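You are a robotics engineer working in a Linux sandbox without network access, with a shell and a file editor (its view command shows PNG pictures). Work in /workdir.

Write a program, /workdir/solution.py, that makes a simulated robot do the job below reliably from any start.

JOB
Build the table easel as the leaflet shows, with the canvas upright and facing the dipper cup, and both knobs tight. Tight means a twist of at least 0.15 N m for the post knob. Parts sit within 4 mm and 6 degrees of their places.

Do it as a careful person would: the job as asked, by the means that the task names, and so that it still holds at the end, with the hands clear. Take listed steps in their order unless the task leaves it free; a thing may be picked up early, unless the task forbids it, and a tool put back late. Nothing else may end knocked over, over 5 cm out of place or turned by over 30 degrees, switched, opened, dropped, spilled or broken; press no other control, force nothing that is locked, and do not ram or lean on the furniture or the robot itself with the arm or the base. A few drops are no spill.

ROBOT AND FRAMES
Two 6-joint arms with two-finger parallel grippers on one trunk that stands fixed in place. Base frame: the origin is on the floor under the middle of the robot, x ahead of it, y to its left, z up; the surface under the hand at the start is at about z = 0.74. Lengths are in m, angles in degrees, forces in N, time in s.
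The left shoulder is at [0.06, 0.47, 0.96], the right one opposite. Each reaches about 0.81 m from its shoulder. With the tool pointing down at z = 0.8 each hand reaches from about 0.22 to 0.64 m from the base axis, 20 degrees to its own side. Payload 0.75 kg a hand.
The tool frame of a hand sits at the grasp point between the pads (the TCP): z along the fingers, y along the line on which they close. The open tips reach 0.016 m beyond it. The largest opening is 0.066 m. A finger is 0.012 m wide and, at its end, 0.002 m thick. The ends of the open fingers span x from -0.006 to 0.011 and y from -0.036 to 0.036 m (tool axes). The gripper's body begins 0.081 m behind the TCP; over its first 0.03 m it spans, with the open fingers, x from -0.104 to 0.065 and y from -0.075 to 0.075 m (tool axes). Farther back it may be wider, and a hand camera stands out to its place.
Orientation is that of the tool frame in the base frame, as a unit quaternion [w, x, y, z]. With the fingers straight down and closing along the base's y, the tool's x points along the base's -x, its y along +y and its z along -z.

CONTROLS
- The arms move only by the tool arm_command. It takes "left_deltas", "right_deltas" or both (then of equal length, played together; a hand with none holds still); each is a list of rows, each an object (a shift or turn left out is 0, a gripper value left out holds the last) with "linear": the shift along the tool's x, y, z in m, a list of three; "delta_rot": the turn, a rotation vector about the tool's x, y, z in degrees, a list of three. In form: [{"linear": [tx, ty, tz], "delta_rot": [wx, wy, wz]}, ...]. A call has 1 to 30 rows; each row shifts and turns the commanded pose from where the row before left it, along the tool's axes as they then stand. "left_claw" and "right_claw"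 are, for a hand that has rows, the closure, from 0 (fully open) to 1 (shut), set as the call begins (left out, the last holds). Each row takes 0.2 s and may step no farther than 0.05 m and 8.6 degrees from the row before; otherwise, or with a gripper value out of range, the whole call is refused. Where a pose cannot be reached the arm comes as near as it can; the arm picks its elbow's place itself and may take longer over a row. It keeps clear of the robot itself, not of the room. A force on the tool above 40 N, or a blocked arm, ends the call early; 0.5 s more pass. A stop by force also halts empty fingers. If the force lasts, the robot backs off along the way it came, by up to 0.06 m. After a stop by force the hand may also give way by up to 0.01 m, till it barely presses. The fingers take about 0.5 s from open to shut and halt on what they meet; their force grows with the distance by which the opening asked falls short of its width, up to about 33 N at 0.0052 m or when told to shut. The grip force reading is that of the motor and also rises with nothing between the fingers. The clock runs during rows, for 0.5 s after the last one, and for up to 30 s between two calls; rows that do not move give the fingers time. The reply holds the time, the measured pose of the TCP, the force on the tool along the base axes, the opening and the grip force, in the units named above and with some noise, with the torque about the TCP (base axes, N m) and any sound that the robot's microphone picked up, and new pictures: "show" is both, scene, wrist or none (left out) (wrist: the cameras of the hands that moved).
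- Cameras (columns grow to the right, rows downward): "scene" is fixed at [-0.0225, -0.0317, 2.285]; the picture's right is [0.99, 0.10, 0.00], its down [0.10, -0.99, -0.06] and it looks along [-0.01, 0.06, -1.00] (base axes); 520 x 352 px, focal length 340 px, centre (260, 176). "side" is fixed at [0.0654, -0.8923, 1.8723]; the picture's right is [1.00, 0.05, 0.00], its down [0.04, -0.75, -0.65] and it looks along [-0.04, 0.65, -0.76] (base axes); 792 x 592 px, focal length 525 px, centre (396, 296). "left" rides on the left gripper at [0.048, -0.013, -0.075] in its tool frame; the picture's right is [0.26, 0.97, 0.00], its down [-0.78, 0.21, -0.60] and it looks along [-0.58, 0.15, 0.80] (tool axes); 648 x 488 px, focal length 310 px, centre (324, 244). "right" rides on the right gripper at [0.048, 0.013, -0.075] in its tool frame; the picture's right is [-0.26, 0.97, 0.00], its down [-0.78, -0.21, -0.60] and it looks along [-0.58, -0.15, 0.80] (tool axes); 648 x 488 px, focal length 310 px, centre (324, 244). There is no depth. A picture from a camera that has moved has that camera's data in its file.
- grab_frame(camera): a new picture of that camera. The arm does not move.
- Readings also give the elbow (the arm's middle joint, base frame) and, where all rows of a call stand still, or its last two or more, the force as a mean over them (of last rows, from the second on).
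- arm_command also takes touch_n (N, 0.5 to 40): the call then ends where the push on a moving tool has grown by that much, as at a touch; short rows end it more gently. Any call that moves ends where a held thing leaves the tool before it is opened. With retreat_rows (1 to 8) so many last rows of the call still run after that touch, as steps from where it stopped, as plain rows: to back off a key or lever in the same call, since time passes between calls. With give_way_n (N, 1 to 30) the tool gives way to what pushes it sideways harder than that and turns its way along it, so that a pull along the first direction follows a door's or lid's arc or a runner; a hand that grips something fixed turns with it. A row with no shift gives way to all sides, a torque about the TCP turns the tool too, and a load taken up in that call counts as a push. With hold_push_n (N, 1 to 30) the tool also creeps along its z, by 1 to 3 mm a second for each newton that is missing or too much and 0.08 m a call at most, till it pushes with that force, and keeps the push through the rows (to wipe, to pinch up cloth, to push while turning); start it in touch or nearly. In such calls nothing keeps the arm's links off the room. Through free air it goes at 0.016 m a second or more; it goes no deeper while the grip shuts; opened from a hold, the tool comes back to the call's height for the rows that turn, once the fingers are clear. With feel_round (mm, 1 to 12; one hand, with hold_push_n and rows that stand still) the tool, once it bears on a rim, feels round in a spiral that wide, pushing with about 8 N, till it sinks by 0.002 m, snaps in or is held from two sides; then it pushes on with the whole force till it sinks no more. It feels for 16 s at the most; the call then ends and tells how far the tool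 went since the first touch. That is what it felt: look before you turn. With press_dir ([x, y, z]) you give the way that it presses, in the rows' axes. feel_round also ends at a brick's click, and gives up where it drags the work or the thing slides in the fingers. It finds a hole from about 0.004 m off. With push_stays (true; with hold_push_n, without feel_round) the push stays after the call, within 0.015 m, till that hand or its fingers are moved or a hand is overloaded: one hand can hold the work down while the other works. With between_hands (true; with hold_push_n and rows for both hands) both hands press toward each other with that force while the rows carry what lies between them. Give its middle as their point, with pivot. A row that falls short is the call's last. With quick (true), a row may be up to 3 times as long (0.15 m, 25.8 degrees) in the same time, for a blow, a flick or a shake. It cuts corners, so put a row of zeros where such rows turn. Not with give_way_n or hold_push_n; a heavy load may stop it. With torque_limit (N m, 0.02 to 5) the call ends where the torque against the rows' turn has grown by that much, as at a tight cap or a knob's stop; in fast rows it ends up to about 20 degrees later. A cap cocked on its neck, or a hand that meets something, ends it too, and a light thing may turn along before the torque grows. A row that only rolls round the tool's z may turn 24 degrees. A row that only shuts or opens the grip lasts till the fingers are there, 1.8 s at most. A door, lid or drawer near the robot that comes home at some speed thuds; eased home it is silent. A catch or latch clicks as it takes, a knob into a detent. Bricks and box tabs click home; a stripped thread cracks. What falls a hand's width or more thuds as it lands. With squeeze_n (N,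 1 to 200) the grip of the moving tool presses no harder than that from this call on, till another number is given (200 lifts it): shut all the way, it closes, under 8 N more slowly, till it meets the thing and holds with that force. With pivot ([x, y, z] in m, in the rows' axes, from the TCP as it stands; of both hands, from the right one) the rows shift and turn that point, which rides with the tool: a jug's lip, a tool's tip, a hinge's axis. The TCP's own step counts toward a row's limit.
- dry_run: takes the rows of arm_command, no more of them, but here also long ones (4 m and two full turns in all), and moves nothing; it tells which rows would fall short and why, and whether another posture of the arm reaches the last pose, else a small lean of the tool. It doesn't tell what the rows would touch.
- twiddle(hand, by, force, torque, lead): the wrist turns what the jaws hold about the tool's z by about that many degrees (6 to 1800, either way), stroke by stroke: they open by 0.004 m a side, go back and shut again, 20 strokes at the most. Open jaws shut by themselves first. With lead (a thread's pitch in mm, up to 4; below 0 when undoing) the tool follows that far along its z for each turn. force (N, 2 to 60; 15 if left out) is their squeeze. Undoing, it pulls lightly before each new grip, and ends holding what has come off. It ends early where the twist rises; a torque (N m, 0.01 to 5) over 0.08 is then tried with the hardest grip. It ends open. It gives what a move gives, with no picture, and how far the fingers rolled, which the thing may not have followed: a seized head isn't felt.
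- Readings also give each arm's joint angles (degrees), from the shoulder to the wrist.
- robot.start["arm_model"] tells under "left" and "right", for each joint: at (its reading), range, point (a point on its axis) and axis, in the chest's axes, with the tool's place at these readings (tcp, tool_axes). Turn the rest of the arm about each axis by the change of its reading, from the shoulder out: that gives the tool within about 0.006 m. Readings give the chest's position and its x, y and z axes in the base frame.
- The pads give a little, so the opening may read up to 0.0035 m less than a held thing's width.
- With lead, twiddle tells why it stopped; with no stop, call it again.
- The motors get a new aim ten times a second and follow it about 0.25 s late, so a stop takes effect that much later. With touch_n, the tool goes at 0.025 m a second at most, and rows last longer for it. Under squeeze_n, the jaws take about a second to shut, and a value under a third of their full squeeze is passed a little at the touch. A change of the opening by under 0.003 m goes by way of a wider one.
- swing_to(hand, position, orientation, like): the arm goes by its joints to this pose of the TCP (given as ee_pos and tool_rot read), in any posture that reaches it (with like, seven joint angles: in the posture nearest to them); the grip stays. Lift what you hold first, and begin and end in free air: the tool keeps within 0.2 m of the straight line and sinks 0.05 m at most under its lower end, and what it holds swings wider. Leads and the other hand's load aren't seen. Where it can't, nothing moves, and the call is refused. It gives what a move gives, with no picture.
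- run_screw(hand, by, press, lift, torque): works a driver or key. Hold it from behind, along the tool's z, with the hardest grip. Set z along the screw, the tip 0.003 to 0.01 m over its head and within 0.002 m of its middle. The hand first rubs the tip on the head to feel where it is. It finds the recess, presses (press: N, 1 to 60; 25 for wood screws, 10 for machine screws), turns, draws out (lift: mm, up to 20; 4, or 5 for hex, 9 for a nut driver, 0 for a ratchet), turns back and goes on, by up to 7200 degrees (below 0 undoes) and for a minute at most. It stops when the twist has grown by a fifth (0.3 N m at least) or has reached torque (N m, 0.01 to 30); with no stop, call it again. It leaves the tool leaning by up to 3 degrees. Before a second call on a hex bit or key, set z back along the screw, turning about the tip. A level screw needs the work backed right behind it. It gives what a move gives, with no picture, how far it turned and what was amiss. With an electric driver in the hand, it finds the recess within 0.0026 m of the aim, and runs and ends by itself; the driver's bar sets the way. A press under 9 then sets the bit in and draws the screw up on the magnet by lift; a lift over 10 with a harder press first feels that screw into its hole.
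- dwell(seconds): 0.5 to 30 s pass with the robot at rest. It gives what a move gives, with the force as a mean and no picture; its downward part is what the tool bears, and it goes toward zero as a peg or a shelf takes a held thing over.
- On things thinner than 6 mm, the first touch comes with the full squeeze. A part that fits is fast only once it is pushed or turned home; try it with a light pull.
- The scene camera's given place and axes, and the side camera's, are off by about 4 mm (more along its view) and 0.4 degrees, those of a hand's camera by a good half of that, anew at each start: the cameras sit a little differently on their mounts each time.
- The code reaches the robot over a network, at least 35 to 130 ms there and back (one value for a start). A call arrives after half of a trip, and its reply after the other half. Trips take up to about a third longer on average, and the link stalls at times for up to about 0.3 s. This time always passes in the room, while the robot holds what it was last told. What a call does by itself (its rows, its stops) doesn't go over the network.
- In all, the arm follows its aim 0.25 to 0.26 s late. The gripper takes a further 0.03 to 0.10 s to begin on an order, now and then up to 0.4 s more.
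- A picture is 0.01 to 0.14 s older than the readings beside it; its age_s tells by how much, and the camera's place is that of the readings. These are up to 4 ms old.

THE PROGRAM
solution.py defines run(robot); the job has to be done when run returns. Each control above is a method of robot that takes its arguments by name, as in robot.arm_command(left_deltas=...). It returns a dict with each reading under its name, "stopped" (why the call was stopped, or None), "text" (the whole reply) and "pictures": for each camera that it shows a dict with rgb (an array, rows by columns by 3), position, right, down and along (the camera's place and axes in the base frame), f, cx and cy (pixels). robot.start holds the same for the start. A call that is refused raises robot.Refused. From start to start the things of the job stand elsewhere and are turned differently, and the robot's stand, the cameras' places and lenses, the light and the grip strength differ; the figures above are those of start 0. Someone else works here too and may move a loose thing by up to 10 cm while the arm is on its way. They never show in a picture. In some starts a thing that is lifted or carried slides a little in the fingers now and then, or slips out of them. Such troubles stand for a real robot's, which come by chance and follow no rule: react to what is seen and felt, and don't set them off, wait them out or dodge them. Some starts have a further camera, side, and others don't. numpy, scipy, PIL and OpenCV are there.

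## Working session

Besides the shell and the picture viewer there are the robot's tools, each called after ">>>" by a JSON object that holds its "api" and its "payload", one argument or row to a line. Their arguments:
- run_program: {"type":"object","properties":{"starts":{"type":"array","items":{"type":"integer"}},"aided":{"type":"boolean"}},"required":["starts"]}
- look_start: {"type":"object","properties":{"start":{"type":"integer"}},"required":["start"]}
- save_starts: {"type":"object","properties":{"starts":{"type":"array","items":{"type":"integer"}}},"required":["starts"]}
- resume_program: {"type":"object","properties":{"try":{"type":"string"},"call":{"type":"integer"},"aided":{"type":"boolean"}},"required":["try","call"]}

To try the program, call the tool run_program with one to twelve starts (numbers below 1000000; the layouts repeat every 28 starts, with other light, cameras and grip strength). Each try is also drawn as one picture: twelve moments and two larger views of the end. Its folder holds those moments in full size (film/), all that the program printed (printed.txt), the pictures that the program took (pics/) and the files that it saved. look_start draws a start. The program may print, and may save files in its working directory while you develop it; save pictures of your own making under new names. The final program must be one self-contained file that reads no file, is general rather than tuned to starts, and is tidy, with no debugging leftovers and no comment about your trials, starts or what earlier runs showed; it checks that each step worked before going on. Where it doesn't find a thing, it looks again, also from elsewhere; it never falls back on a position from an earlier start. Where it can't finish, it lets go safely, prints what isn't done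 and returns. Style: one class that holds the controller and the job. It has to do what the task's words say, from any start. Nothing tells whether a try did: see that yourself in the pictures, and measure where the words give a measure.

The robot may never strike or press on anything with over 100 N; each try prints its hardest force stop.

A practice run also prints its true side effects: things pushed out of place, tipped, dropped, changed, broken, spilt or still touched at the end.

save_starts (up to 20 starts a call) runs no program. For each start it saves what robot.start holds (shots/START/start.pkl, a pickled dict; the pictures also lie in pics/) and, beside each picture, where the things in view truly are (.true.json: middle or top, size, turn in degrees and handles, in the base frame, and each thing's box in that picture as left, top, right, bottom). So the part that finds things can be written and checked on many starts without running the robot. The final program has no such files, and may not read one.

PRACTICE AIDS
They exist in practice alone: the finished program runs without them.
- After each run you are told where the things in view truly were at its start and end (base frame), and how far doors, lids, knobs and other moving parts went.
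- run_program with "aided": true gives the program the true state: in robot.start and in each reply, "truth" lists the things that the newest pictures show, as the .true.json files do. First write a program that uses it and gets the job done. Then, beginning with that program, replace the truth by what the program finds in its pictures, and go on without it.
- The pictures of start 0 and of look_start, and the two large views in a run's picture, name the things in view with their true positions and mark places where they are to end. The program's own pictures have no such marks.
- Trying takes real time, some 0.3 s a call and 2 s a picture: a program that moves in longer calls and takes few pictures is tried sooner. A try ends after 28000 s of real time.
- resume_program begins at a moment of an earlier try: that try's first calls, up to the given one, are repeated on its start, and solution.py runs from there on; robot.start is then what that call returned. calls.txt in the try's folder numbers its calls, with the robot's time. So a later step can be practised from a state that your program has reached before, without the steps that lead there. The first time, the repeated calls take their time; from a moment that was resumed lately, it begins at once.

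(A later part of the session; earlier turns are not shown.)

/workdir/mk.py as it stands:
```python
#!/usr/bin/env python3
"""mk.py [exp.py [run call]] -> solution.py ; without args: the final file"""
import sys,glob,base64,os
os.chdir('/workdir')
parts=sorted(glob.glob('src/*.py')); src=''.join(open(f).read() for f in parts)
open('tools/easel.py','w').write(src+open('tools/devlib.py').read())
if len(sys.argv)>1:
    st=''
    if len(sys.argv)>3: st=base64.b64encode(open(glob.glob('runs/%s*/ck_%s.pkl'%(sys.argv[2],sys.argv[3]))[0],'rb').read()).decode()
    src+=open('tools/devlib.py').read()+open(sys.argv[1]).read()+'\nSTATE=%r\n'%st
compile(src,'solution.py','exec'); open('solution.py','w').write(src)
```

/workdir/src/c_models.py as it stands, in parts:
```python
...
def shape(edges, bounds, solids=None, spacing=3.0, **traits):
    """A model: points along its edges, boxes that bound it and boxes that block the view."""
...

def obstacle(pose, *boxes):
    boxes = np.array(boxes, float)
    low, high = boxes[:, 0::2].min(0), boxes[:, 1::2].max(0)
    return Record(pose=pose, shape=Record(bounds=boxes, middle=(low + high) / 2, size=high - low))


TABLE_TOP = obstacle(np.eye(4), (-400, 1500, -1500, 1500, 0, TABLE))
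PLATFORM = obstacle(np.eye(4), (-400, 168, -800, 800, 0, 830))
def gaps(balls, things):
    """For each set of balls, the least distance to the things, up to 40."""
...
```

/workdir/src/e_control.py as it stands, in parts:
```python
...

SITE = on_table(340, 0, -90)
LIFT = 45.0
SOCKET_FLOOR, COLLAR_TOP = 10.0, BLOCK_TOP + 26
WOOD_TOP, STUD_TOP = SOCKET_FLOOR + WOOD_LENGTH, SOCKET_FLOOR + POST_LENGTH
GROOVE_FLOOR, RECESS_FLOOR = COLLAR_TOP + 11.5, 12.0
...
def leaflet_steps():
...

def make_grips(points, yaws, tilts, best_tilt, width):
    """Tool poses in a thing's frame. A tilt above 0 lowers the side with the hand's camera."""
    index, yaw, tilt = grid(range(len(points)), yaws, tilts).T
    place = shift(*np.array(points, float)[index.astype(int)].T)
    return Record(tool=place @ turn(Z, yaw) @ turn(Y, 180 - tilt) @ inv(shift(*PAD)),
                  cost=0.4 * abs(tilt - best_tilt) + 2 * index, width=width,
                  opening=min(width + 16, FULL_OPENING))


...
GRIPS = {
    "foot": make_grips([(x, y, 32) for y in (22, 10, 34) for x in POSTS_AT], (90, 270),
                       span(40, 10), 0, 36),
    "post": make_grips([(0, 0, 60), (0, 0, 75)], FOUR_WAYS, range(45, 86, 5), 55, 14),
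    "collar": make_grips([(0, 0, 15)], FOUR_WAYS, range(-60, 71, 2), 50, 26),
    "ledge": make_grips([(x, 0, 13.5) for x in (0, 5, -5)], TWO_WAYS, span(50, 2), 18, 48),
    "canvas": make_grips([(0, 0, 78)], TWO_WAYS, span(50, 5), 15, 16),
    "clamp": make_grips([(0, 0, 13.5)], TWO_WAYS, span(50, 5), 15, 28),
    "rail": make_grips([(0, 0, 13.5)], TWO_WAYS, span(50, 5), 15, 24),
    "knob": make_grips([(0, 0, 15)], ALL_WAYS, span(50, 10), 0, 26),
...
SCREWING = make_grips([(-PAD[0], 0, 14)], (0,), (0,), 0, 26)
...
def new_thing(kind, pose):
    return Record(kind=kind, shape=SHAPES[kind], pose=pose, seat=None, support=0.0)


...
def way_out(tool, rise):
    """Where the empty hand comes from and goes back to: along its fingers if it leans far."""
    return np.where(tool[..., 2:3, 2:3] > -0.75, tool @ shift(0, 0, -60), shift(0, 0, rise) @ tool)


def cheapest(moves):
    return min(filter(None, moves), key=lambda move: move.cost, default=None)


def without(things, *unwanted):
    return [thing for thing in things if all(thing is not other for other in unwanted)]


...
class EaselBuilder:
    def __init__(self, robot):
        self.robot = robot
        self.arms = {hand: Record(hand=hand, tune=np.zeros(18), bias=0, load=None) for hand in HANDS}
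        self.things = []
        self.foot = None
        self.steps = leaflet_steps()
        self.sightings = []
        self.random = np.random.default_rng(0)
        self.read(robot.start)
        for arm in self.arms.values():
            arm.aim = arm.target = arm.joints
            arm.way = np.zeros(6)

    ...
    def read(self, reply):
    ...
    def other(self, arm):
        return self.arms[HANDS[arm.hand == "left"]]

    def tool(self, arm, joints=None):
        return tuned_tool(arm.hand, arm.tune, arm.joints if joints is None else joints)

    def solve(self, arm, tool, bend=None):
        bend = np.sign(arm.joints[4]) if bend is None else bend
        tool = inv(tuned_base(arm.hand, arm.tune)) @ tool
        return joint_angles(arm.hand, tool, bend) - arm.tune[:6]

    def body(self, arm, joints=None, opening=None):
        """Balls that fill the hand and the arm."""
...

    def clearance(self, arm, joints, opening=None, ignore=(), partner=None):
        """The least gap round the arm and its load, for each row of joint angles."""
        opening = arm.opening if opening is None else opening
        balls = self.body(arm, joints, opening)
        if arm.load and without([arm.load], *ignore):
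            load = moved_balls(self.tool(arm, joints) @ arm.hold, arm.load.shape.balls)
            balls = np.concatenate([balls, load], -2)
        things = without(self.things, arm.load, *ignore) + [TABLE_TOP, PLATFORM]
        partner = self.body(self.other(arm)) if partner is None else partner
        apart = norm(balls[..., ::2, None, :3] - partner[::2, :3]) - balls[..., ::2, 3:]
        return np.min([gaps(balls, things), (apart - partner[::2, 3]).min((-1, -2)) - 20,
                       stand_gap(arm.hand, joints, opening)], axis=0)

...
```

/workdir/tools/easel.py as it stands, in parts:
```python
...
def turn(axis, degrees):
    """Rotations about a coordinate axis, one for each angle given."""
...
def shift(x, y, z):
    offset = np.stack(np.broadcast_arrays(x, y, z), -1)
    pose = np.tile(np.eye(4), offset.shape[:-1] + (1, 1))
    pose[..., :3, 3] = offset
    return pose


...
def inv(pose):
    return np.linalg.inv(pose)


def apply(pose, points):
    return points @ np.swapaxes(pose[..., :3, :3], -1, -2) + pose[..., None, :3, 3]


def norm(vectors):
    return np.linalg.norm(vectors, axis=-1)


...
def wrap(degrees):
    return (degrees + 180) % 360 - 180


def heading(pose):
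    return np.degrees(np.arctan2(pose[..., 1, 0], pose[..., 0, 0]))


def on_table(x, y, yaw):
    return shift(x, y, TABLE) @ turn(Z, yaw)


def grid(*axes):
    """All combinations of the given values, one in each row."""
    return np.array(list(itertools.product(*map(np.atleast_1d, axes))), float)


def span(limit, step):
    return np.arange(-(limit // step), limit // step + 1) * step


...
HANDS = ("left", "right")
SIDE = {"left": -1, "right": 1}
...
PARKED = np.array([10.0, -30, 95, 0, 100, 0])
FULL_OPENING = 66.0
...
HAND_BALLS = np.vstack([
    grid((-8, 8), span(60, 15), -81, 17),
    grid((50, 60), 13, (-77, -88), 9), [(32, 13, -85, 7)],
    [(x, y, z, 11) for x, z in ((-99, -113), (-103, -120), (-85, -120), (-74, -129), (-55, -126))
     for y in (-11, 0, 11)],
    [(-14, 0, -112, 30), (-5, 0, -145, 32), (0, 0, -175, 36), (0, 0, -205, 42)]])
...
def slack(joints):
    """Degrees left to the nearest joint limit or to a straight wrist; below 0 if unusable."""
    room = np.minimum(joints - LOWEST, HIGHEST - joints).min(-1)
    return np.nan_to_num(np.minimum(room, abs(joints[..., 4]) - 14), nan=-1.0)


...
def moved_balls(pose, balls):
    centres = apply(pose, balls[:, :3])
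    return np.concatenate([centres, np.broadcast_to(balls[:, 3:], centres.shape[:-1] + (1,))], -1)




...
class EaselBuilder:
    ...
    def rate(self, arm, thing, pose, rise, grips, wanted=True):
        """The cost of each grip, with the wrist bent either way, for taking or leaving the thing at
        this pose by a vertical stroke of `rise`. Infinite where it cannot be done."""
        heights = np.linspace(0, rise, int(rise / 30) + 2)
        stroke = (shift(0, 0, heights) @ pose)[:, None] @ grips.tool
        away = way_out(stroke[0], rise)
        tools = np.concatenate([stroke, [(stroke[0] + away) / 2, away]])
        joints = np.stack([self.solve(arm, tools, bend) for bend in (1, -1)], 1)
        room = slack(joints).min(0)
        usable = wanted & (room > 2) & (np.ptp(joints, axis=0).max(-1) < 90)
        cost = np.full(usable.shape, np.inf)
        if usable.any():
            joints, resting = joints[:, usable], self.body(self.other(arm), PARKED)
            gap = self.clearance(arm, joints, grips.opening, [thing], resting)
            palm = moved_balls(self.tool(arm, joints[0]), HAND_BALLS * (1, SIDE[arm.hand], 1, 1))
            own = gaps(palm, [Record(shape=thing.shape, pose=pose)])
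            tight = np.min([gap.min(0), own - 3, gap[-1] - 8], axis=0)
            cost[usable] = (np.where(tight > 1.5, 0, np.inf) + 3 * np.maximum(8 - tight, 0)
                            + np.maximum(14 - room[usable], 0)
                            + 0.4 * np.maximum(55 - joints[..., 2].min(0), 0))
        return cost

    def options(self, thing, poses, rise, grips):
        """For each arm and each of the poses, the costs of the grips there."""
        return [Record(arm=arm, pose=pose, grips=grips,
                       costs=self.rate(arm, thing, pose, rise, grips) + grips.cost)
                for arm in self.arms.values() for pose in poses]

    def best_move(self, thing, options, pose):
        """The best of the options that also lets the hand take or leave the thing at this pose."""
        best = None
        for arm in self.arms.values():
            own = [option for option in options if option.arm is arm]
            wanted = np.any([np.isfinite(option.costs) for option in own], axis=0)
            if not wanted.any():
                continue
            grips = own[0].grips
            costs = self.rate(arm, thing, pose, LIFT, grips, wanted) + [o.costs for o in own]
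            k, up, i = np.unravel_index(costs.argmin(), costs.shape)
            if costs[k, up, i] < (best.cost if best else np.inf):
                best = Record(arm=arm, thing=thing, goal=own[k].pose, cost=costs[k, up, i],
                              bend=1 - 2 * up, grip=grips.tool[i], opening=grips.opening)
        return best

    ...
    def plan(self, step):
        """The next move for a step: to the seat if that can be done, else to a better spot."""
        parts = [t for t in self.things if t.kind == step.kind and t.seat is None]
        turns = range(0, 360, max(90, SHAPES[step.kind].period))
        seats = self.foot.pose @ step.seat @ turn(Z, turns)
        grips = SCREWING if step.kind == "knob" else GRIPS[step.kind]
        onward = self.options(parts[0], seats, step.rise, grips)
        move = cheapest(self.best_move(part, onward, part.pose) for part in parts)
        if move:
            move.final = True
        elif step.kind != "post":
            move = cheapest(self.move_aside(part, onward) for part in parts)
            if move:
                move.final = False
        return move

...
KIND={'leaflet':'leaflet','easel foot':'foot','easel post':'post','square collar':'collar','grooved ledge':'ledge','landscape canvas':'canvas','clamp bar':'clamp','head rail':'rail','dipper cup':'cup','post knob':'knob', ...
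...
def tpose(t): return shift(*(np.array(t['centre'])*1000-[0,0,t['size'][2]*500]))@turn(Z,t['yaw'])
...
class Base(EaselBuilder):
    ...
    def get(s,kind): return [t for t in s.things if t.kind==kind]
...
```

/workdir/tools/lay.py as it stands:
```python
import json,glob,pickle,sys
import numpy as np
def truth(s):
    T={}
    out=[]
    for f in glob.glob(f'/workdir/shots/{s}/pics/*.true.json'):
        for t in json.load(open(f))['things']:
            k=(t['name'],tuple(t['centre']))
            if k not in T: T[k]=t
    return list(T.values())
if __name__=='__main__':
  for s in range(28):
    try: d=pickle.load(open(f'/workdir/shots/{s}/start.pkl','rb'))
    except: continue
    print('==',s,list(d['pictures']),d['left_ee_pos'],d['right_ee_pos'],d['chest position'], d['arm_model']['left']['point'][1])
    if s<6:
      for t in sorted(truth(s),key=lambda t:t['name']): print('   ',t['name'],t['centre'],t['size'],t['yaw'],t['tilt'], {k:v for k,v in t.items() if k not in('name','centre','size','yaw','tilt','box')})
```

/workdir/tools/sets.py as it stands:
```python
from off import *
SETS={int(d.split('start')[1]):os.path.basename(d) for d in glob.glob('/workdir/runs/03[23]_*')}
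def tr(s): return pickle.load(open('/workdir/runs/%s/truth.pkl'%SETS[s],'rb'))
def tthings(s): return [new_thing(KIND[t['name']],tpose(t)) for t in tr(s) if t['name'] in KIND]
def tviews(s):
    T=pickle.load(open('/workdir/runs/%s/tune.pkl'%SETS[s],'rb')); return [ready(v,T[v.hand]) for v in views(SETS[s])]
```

```bash
cd /workdir
cp -r src /tmp/src_old
python3 - <<'E'
p='/workdir/src/e_control.py'; s=open(p).read()
s=s.replace('''    def clearance(self, arm, joints, opening=None, ignore=(), partner=None):
        """The least gap round the arm and its load, for each row of joint angles."""
        opening = arm.opening if opening is None else opening
        balls = self.body(arm, joints, opening)
        if arm.load and without([arm.load], *ignore):
            load = moved_balls(self.tool(arm, joints) @ arm.hold, arm.load.shape.balls)
            balls = np.concatenate([balls, load], -2)
        things = without(self.things, arm.load, *ignore) + [TABLE_TOP, PLATFORM]
''','''    def clearance(self, arm, joints, opening=None, scene=None, partner=None):
        """The least gap round the arm and its load, for each row of joint angles."""
        opening = arm.opening if opening is None else opening
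        balls = self.body(arm, joints, opening)
        if arm.load:
            load = moved_balls(self.tool(arm, joints) @ arm.hold, arm.load.shape.balls)
            balls = np.concatenate([balls, load], -2)
        things = without(scene or self.things, arm.load) + [TABLE_TOP, PLATFORM]
''')
s=s.replace('''def make_grips(points, yaws, tilts, best_tilt, width):
    """Tool poses in a thing's frame. A tilt above 0 lowers the side with the hand's camera."""
''','''def make_grips(points, yaws, tilts, best_tilt, width, leans=()):
    """Tool poses in a thing's frame. A tilt above 0 lowers the side with the hand's camera.
    A bar can also be taken with the hand leaning across it: it turns into line as the jaws shut."""
''')
s=s.replace('''                  opening=min(width + 16, FULL_OPENING))
''','''                  opening=width + 14, leans=[np.eye(4)] + [
                      shift(0, 0, np.radians(abs(a)) * width / 2) @ turn(X, a) for a in leans])
''')
s=s.replace('''TWO_WAYS, span(50, 2), 18, 48),''','''TWO_WAYS, span(50, 2), 18, 48, (8, -8)),''')
s=s.replace('''TWO_WAYS, span(50, 5), 15, 28),''','''TWO_WAYS, span(50, 5), 15, 28, (8, -8, 14, -14)),''')
s=s.replace('''TWO_WAYS, span(50, 5), 15, 24),''','''TWO_WAYS, span(50, 5), 15, 24, (9, -9, 16, -16)),''')
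s=s.replace('''SITE = on_table(340, 0, -90)
''','''SITE = (340, 0, -90)
''')
open(p,'w').write(s)
p='/workdir/src/c_models.py'; s=open(p).read()
s=s.replace('''    return Record(pose=pose, shape=Record(bounds=boxes, middle=(low + high) / 2, size=high - low))
''','''    model = Record(bounds=boxes, solids=boxes[:0], middle=(low + high) / 2, size=high - low)
    return Record(kind="obstacle", shape=model, pose=np.eye(4), seat=None)
''').replace('def obstacle(pose, *boxes):','def obstacle(*boxes):').replace('obstacle(np.eye(4), ','obstacle(')
s=s.replace('''830))

''','''830))
UNSEEN = obstacle((170, 1000, -900, 900, 0, 960), (570, 1000, -900, 900, 0, 1010))

''')
s+='''
def gap_to(thing, others, poses=None):
    """The least distance from a thing, at its own pose or at each of these, to the others."""
    return gaps(moved_balls(thing.pose if poses is None else poses, thing.shape.balls), others)


'''
open(p,'w').write(s)
E
cat > src/f_plan.py <<'E'

    # ------------------------------------------------------------ choosing grips

    def rate(self, arm, thing, pose, rise, grips, scene, wanted=True):
        """The cost of each grip, with the wrist bent either way, for taking or leaving the thing at
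        this pose by a vertical stroke of `rise`. Infinite where it cannot be done."""
        heights = np.linspace(0, rise, int(rise / 30) + 2)
        stroke = (shift(0, 0, heights) @ pose)[:, None] @ grips.tool
        away = way_out(stroke[0], rise)
        tools = np.concatenate([stroke, [(stroke[0] + away) / 2, away]])
        joints = np.stack([self.solve(arm, tools, bend) for bend in (1, -1)], 1)
        room = slack(joints).min(0)
        usable = wanted & (room > 2) & (np.ptp(joints, axis=0).max(-1) < 90)
        cost = np.full(usable.shape, np.inf)
        if usable.any():
            joints, resting = joints[:, usable], self.body(self.other(arm), PARKED)
            gap = self.clearance(arm, joints, grips.opening, without(scene, thing), resting)
            palm = moved_balls(self.tool(arm, joints[0]), HAND_BALLS * (1, SIDE[arm.hand], 1, 1))
            own = gaps(palm, [Record(shape=thing.shape, pose=pose)])
            tight = np.min([gap.min(0), own - 3, gap[-1] - 8], axis=0)
            cost[usable] = (np.where(tight > 1.5, 0, np.inf) + 3 * np.maximum(8 - tight, 0)
                            + np.maximum(14 - room[usable], 0)
                            + 0.4 * np.maximum(55 - joints[..., 2].min(0), 0))
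        return cost

    def options(self, thing, poses, rise, grips, scene):
        """For each arm and each of the poses, the costs of the grips there."""
        return [Record(arm=arm, pose=pose, grips=grips,
                       costs=self.rate(arm, thing, pose, rise, grips, scene) + grips.cost)
                for arm in self.arms.values() for pose in poses]

    def seat_options(self, step, part, scene):
        turns = range(0, 360, max(90, part.shape.period))
        grips = SCREWING if step.kind == "knob" else GRIPS[step.kind]
        return self.options(part, self.site @ step.seat @ turn(Z, turns), step.rise, grips, scene)

    def best_move(self, thing, options, pose, scene):
        """The best of the options that also lets the hand take or leave the thing at this pose."""
        best = None
        for arm in self.arms.values():
            own = [option for option in options if option.arm is arm]
            wanted = np.any([np.isfinite(option.costs) for option in own], axis=0)
            if not wanted.any():
                continue
            grips = own[0].grips
            costs = self.rate(arm, thing, pose, LIFT, grips, scene, wanted) + [o.costs for o in own]
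            k, up, i = np.unravel_index(costs.argmin(), costs.shape)
            if costs[k, up, i] < (best.cost if best else np.inf):
                best = Record(arm=arm, thing=thing, goal=own[k].pose, cost=costs[k, up, i],
                              bend=1 - 2 * up, grip=grips.tool[i], opening=grips.opening,
                              lean=np.eye(4), final=True)
        return best

    def taking_options(self, part, scene):
        """The ways to take a part from where it lies, leaning no more than need be."""
        grips = GRIPS[part.kind]
        for lean in grips.leans:
            options = self.options(part, [part.pose @ lean], LIFT, grips, scene)
            if any(np.isfinite(option.costs).any() for option in options):
                return options, lean
        return [], None

    def scene_at(self, step):
        """The things as they will stand when this step begins."""
        earlier = list(itertools.takewhile(lambda other: other is not step, self.steps))
        gone = {"foot"} | {other.kind for other in earlier}
        return ([thing for thing in self.things if thing.kind not in gone]
                + [new_thing("foot", self.site)]
                + [new_thing(other.kind, self.site @ other.seat) for other in earlier])

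    def open_steps(self, kind):
        return [step for step in self.steps if step.kind == kind and not step.part]

    def free_spots(self, part, taboo):
        """Poses on the table with room round the part, the handier ones mostly first."""
        x, y, yaw = grid(range(250, 610, 25), span(450, 25), range(0, 360, 30)).T
        effort = norm(np.c_[x, y] - (part.pose[:2, 3] + self.site[:2, 3]) / 2)
        order = np.argsort(effort + self.random.uniform(0, 250, len(x)))
        others = without(self.things, part) + [PLATFORM, *taboo]
        for some in np.array_split(order, 50):
            poses = on_table(x[some], y[some], yaw[some])
            yield from poses[gap_to(part, others, poses) > 22]

    def move_aside(self, part, steps, taboo=()):
        """A move to a free spot on the table, if possible one from which the part can go straight
        to the seat of one of these steps."""
        taking, lean = self.taking_options(part, self.things)
        future = self.scene_at(steps[-1])
        onward = sum((self.seat_options(step, part, self.scene_at(step)) for step in steps), [])
        moves, halfway = [], []
        for spot in itertools.islice(self.free_spots(part, taboo), 500 if taking else 0):
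            move = self.best_move(part, taking, spot, self.things)
            if move:
                move.goal, move.lean, move.final = spot, lean, False
                later = self.best_move(part, onward, spot, future)
                move.cost += later.cost if later else 0.2 * norm(spot[:2, 3] - self.site[:2, 3])
                (moves if later else halfway).append(move)
            if len(moves) == 12:
                break
        return cheapest(moves or halfway)

    def plan(self, step):
        """The next move for a step: to the seat if that can be done, else to a better spot."""
        parts = [thing for thing in self.things if thing.kind == step.kind and thing.seat is None]
        onward = self.seat_options(step, parts[0], self.things)
        move = cheapest(self.best_move(part, onward, part.pose, self.things) for part in parts)
        if move is None and step.kind not in ("post", "canvas"):
            move = cheapest(self.move_aside(part, [step]) for part in parts)
        return move

    # ------------------------------------------------------------ planning the foot's place

    def loose_parts(self):
        return [thing for thing in self.things if thing.kind in LOOSE and thing.seat is None]

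    def foot_path(self, site):
        """Poses that take the foot to the site clear of what must stay and past few loose parts,
        and the cost of that."""
        loose = self.loose_parts()
        fixed = without(self.things, self.foot, *loose) + [PLATFORM]
        start, end = self.foot.pose[:2, 3], site[:2, 3]
        short = wrap(heading(site) - heading(self.foot.pose))
        margin = min(12, gap_to(self.foot, fixed) - 1)
        progress, best = np.linspace(0, 1, 25), (None, np.inf)
        for sweep, detour, turning in itertools.product(
                {short, short - np.copysign(360 * (abs(short) > 120), short)},
                grid(span(40, 40), span(40, 40)), ((0, 1), (0, .5), (.5, 1), (.4, .6))):
            places = (start + progress[:, None] * (end - start)
                      + (1 - abs(2 * progress[:, None] - 1)) * detour)
            yaws = heading(self.foot.pose) + np.interp(progress, turning, (0, sweep))
            path = on_table(*places.T, yaws)
            cost = 0.3 * norm(detour) + 0.1 * abs(sweep) - 5 * np.ptp(turning)
            if cost < best[1]:
                room = gap_to(self.foot, fixed, path).min()
                if room > margin:
                    cost += 2 * max(20 - room, 0) + 25 * len(self.swept(path, loose))
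                    best = min(best, (path, cost), key=lambda result: result[1])
        return best

    def swept(self, path, parts):
        foot = new_thing("foot", np.eye(4))
        return [part for part in parts if gap_to(part, [foot], inv(path) @ part.pose).min() < 14]

    def choose_site(self):
        """A place for the easel that both hands reach, and that the posts and the canvas can be
        brought to in one go."""
        fixed = without(self.things, self.foot, *self.loose_parts())
        offsets = grid(span(40, 20), span(60, 20), span(15, 15))
        sites = on_table(*(offsets + SITE).T)
        room = gap_to(self.foot, fixed, sites)
        cost = norm(offsets) + 3 * np.maximum(35 - room, 0)
        for self.site in sites[np.argsort(cost)[:40]]:
            if all(self.goes_straight(step) for step in self.steps if step.kind not in LOOSE):
                if self.foot_path(self.site)[0] is not None:
                    return
        raise RuntimeError("there is no place to build the easel")

    def goes_straight(self, step):
        parts = [thing for thing in self.things if thing.kind == step.kind]
        scene = self.scene_at(step)
        onward = self.seat_options(step, parts[0], scene)
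        return any(self.best_move(part, onward, part.pose, scene) for part in parts)

    def plan_clearing(self, path):
        """The next move that makes room for the foot's path and the easel, or None if there is room."""
        loose = self.loose_parts()
        hemmed_in = [part for part in loose if not self.taking_options(
            part, self.scene_at(self.open_steps(part.kind)[-1]))[0]]
        in_the_way = self.swept(path, loose) + hemmed_in
        if not in_the_way:
            return None
        taboo = [new_thing("foot", pose) for pose in path[::-3]]
        loose.sort(key=lambda part: gap_to(part, in_the_way))
        for part in in_the_way + without(loose, *in_the_way)[:2]:
            move = self.move_aside(part, self.open_steps(part.kind), taboo)
            if move:
                return move
        raise RuntimeError(f"the {in_the_way[0].kind} cannot be taken out of the way")

    def plan_drag(self, path):
        """The grip that takes the foot farthest along its path, with the part that it covers."""
        grips, moves = GRIPS["foot"], []
        for arm in self.arms.values():
            costs, joints = grips.cost, None
            for count, pose in enumerate(path, 1):
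                before, joints = joints, np.array([self.solve(arm, pose @ grips.tool, bend)
                                                   for bend in (1, -1)])
                going = np.isfinite(costs) & (count == 1 or abs(joints - before).max(-1) < 40)
                costs = np.maximum(costs, grips.cost + self.rate(
                    arm, self.foot, pose, LIFT, grips, self.things, going))
                if np.isinf(costs).all():
                    break
                up, i = np.unravel_index(costs.argmin(), costs.shape)
                moves.append(Record(arm=arm, thing=self.foot, path=path[:count], bend=1 - 2 * up,
                                    cost=costs[up, i] - 5 * count - 30 * (count == len(path)),
                                    grip=grips.tool[i], opening=grips.opening, lean=np.eye(4)))
        return cheapest(move for move in moves if len(move.path) > 2)
E
python3 - <<'E'
p='/workdir/src/e_control.py'; s=open(p).read()
s=s.replace('''LIFT = 45.0
''','''LIFT = 45.0
LOOSE = ("collar", "ledge", "clamp", "rail", "knob", "cup")
''').replace('''        self.foot = None
''','''        self.foot = self.site = None
''')
open(p,'w').write(s)
E
./mk.py
cat > tools/virt.py <<'E'
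from sets import *
from lay import truth
class V(Base):
    def __init__(s,k):
        s.arms={h:Record(hand=h,tune=np.zeros(18),load=None,joints=PARKED,opening=66,bias=0) for h in HANDS}; s.steps=leaflet_steps(); s.random=np.random.default_rng(0)
        T=tthings(k) if k in SETS else [new_thing(KIND[t['name']],tpose(t)) for t in truth(k) if t['name'] in KIND]
        s.things=T; g=s.get
        if not g('holder'): a,b=g('post'); P=a.pose.copy(); P[:3,3]=(a.pose[:3,3]+b.pose[:3,3])/2-(0,0,6); T.append(new_thing('holder',P))
        if not g('rest'): T.append(new_thing('rest',g('canvas')[0].pose@shift(0,0,-6)))
        s.foot=g('foot')[0]
        ys=np.hstack([apply(t.pose,t.shape.points)[:,1] for t in T if t.kind!='leaflet'])
        T.append(obstacle((170,1000,max(450,ys.max()+50),900,0,830),(170,1000,-900,min(-450,ys.min()-50),0,830)))
def d(m): return '%s%s%.0f%s'%(m.thing.kind[:4],m.arm.hand[0].upper(),m.cost,'*' if m.lean[2,3] else '')
def sim(k):
    c=V(k); o=[]; t0=time.time()
    try:
        c.choose_site(); o.append('site %.0f %.0f %.0f'%(*c.site[:2,3],heading(c.site)))
        for _ in range(14):
            path,_=c.foot_path(c.site); m=c.plan_clearing(path)
            if not m: break
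            o.append('clr:'+d(m)); m.thing.pose=m.goal
        for _ in range(5):
            path,_=c.foot_path(c.site); m=c.plan_drag(path); o.append('drag%s%d/%.0f'%(m.arm.hand[0].upper(),len(m.path),m.cost+5*len(m.path)+30*(len(m.path)==25))); c.foot.pose=m.path[-1]
            if len(m.path)==len(path): break
        for st in c.steps:
            if not [t for t in c.get(st.kind) if t.seat is None]: o.append('(none)'); continue
            for _ in range(4):
                m=c.plan(st)
                if not m: o.append('FAIL '+st.kind); return
                o.append(('' if m.final else 'rel:')+d(m)); m.thing.pose=m.goal
                if m.final: st.part=m.thing; m.thing.seat=inv(c.site)@m.goal; break
            else: o.append('FAIL loop'); return
    except Exception as e: o.append('FAIL %r'%e); traceback.print_exc()
    finally: print(k,' '.join(o),'%.0fs'%(time.time()-t0),flush=True)
    return c
if __name__=='__main__':
    for k in map(int,sys.argv[1:]): sim(k)
E
export OMP_NUM_THREADS=1; timeout 550 ./py tools/virt.py 0 1 2 3 4 5 6 >/tmp/o1 2>&1 & timeout 550 ./py tools/virt.py 7 8 9 10 11 12 13 > /tmp/o2 2>&1; wait; cat /tmp/o1 /tmp/o2
```

```text
0 site 340 0 -90 clr:ledgL58 clr:clamR46 clr:railR52 dragR14/17 dragR25/2 postL0 postL0 collL22 collL44 ledgL28 canvR17 clamR16 railR16 rel:knobR48 rel:knobR67 knobL12 knobR12 cupL26 260s
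1 site 340 0 -90 clr:clamR46 clr:railR46 clr:cupL26 dragL25/0 postL0 postL0 collL18 rel:collL56 collL28 ledgL28 canvR17 clamR16 railR16 rel:knobR48 rel:knobR51 rel:knobL54 knobL12 knobR16 cupL26 207s
2 site 340 0 -90 dragL25/0 postL4 postL4 collL11 collL28 ledgL30 canvR17 clamR16 railR16 rel:knobL52 knobL12 rel:knobR44 knobR12 cupL26 42s
7 site 340 0 -90 clr:railR50* clr:knobL30 clr:collL26 clr:collL26 clr:collL26 clr:collL26 clr:collL26 clr:collL26 clr:collL26 clr:collL26 clr:collL26 clr:collL26 clr:collL26 clr:collL26 dragR25/2 postL0 postL0 collL11 FAIL collar 354s
```

```bash
cd /workdir; wc -l src/*.py tools/*.py exp/*.py; ls runs | tail -30
```

```text
    91 src/a_geometry.py
   109 src/b_arm.py
   190 src/c_models.py
   173 src/d_vision.py
    89 src/d_xsearch.py
   362 src/e_control.py
   197 src/f_plan.py
   155 src/g_handle.py
     3 src/z_main.py
    77 tools/base.py
    21 tools/calib_sets.py
    66 tools/devlib.py
    28 tools/dims.py
  1435 tools/easel.py
    71 tools/geo.py
    22 tools/k.py
    15 tools/k2.py
    50 tools/k3.py
    21 tools/lagfit.py
    17 tools/lay.py
    26 tools/lay2.py
    16 tools/off.py
     6 tools/sets.py
    37 tools/virt.py
   104 tools/vis.py
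    32 exp/common.py
    27 exp/e1.py
    26 exp/e10.py
    14 exp/e2.py
    28 exp/e3.py
     9 exp/e4.py
    23 exp/e5.py
     5 exp/e6.py
    11 exp/e7.py
    20 exp/e8.py
    13 exp/e9.py
  3589 total
018_start2
019_start2
020_start2
021_start2
022_start2
023_start2
024_start2
025_start2
026_start2
027_start2
028_start2
029_start2
030_start2
031_start2
032_start0
032_start1
032_start4
032_start5
033_start10
033_start11
033_start13
033_start18
033_start19
033_start20
033_start22
033_start23
033_start26
033_start27
033_start3
033_start7
```

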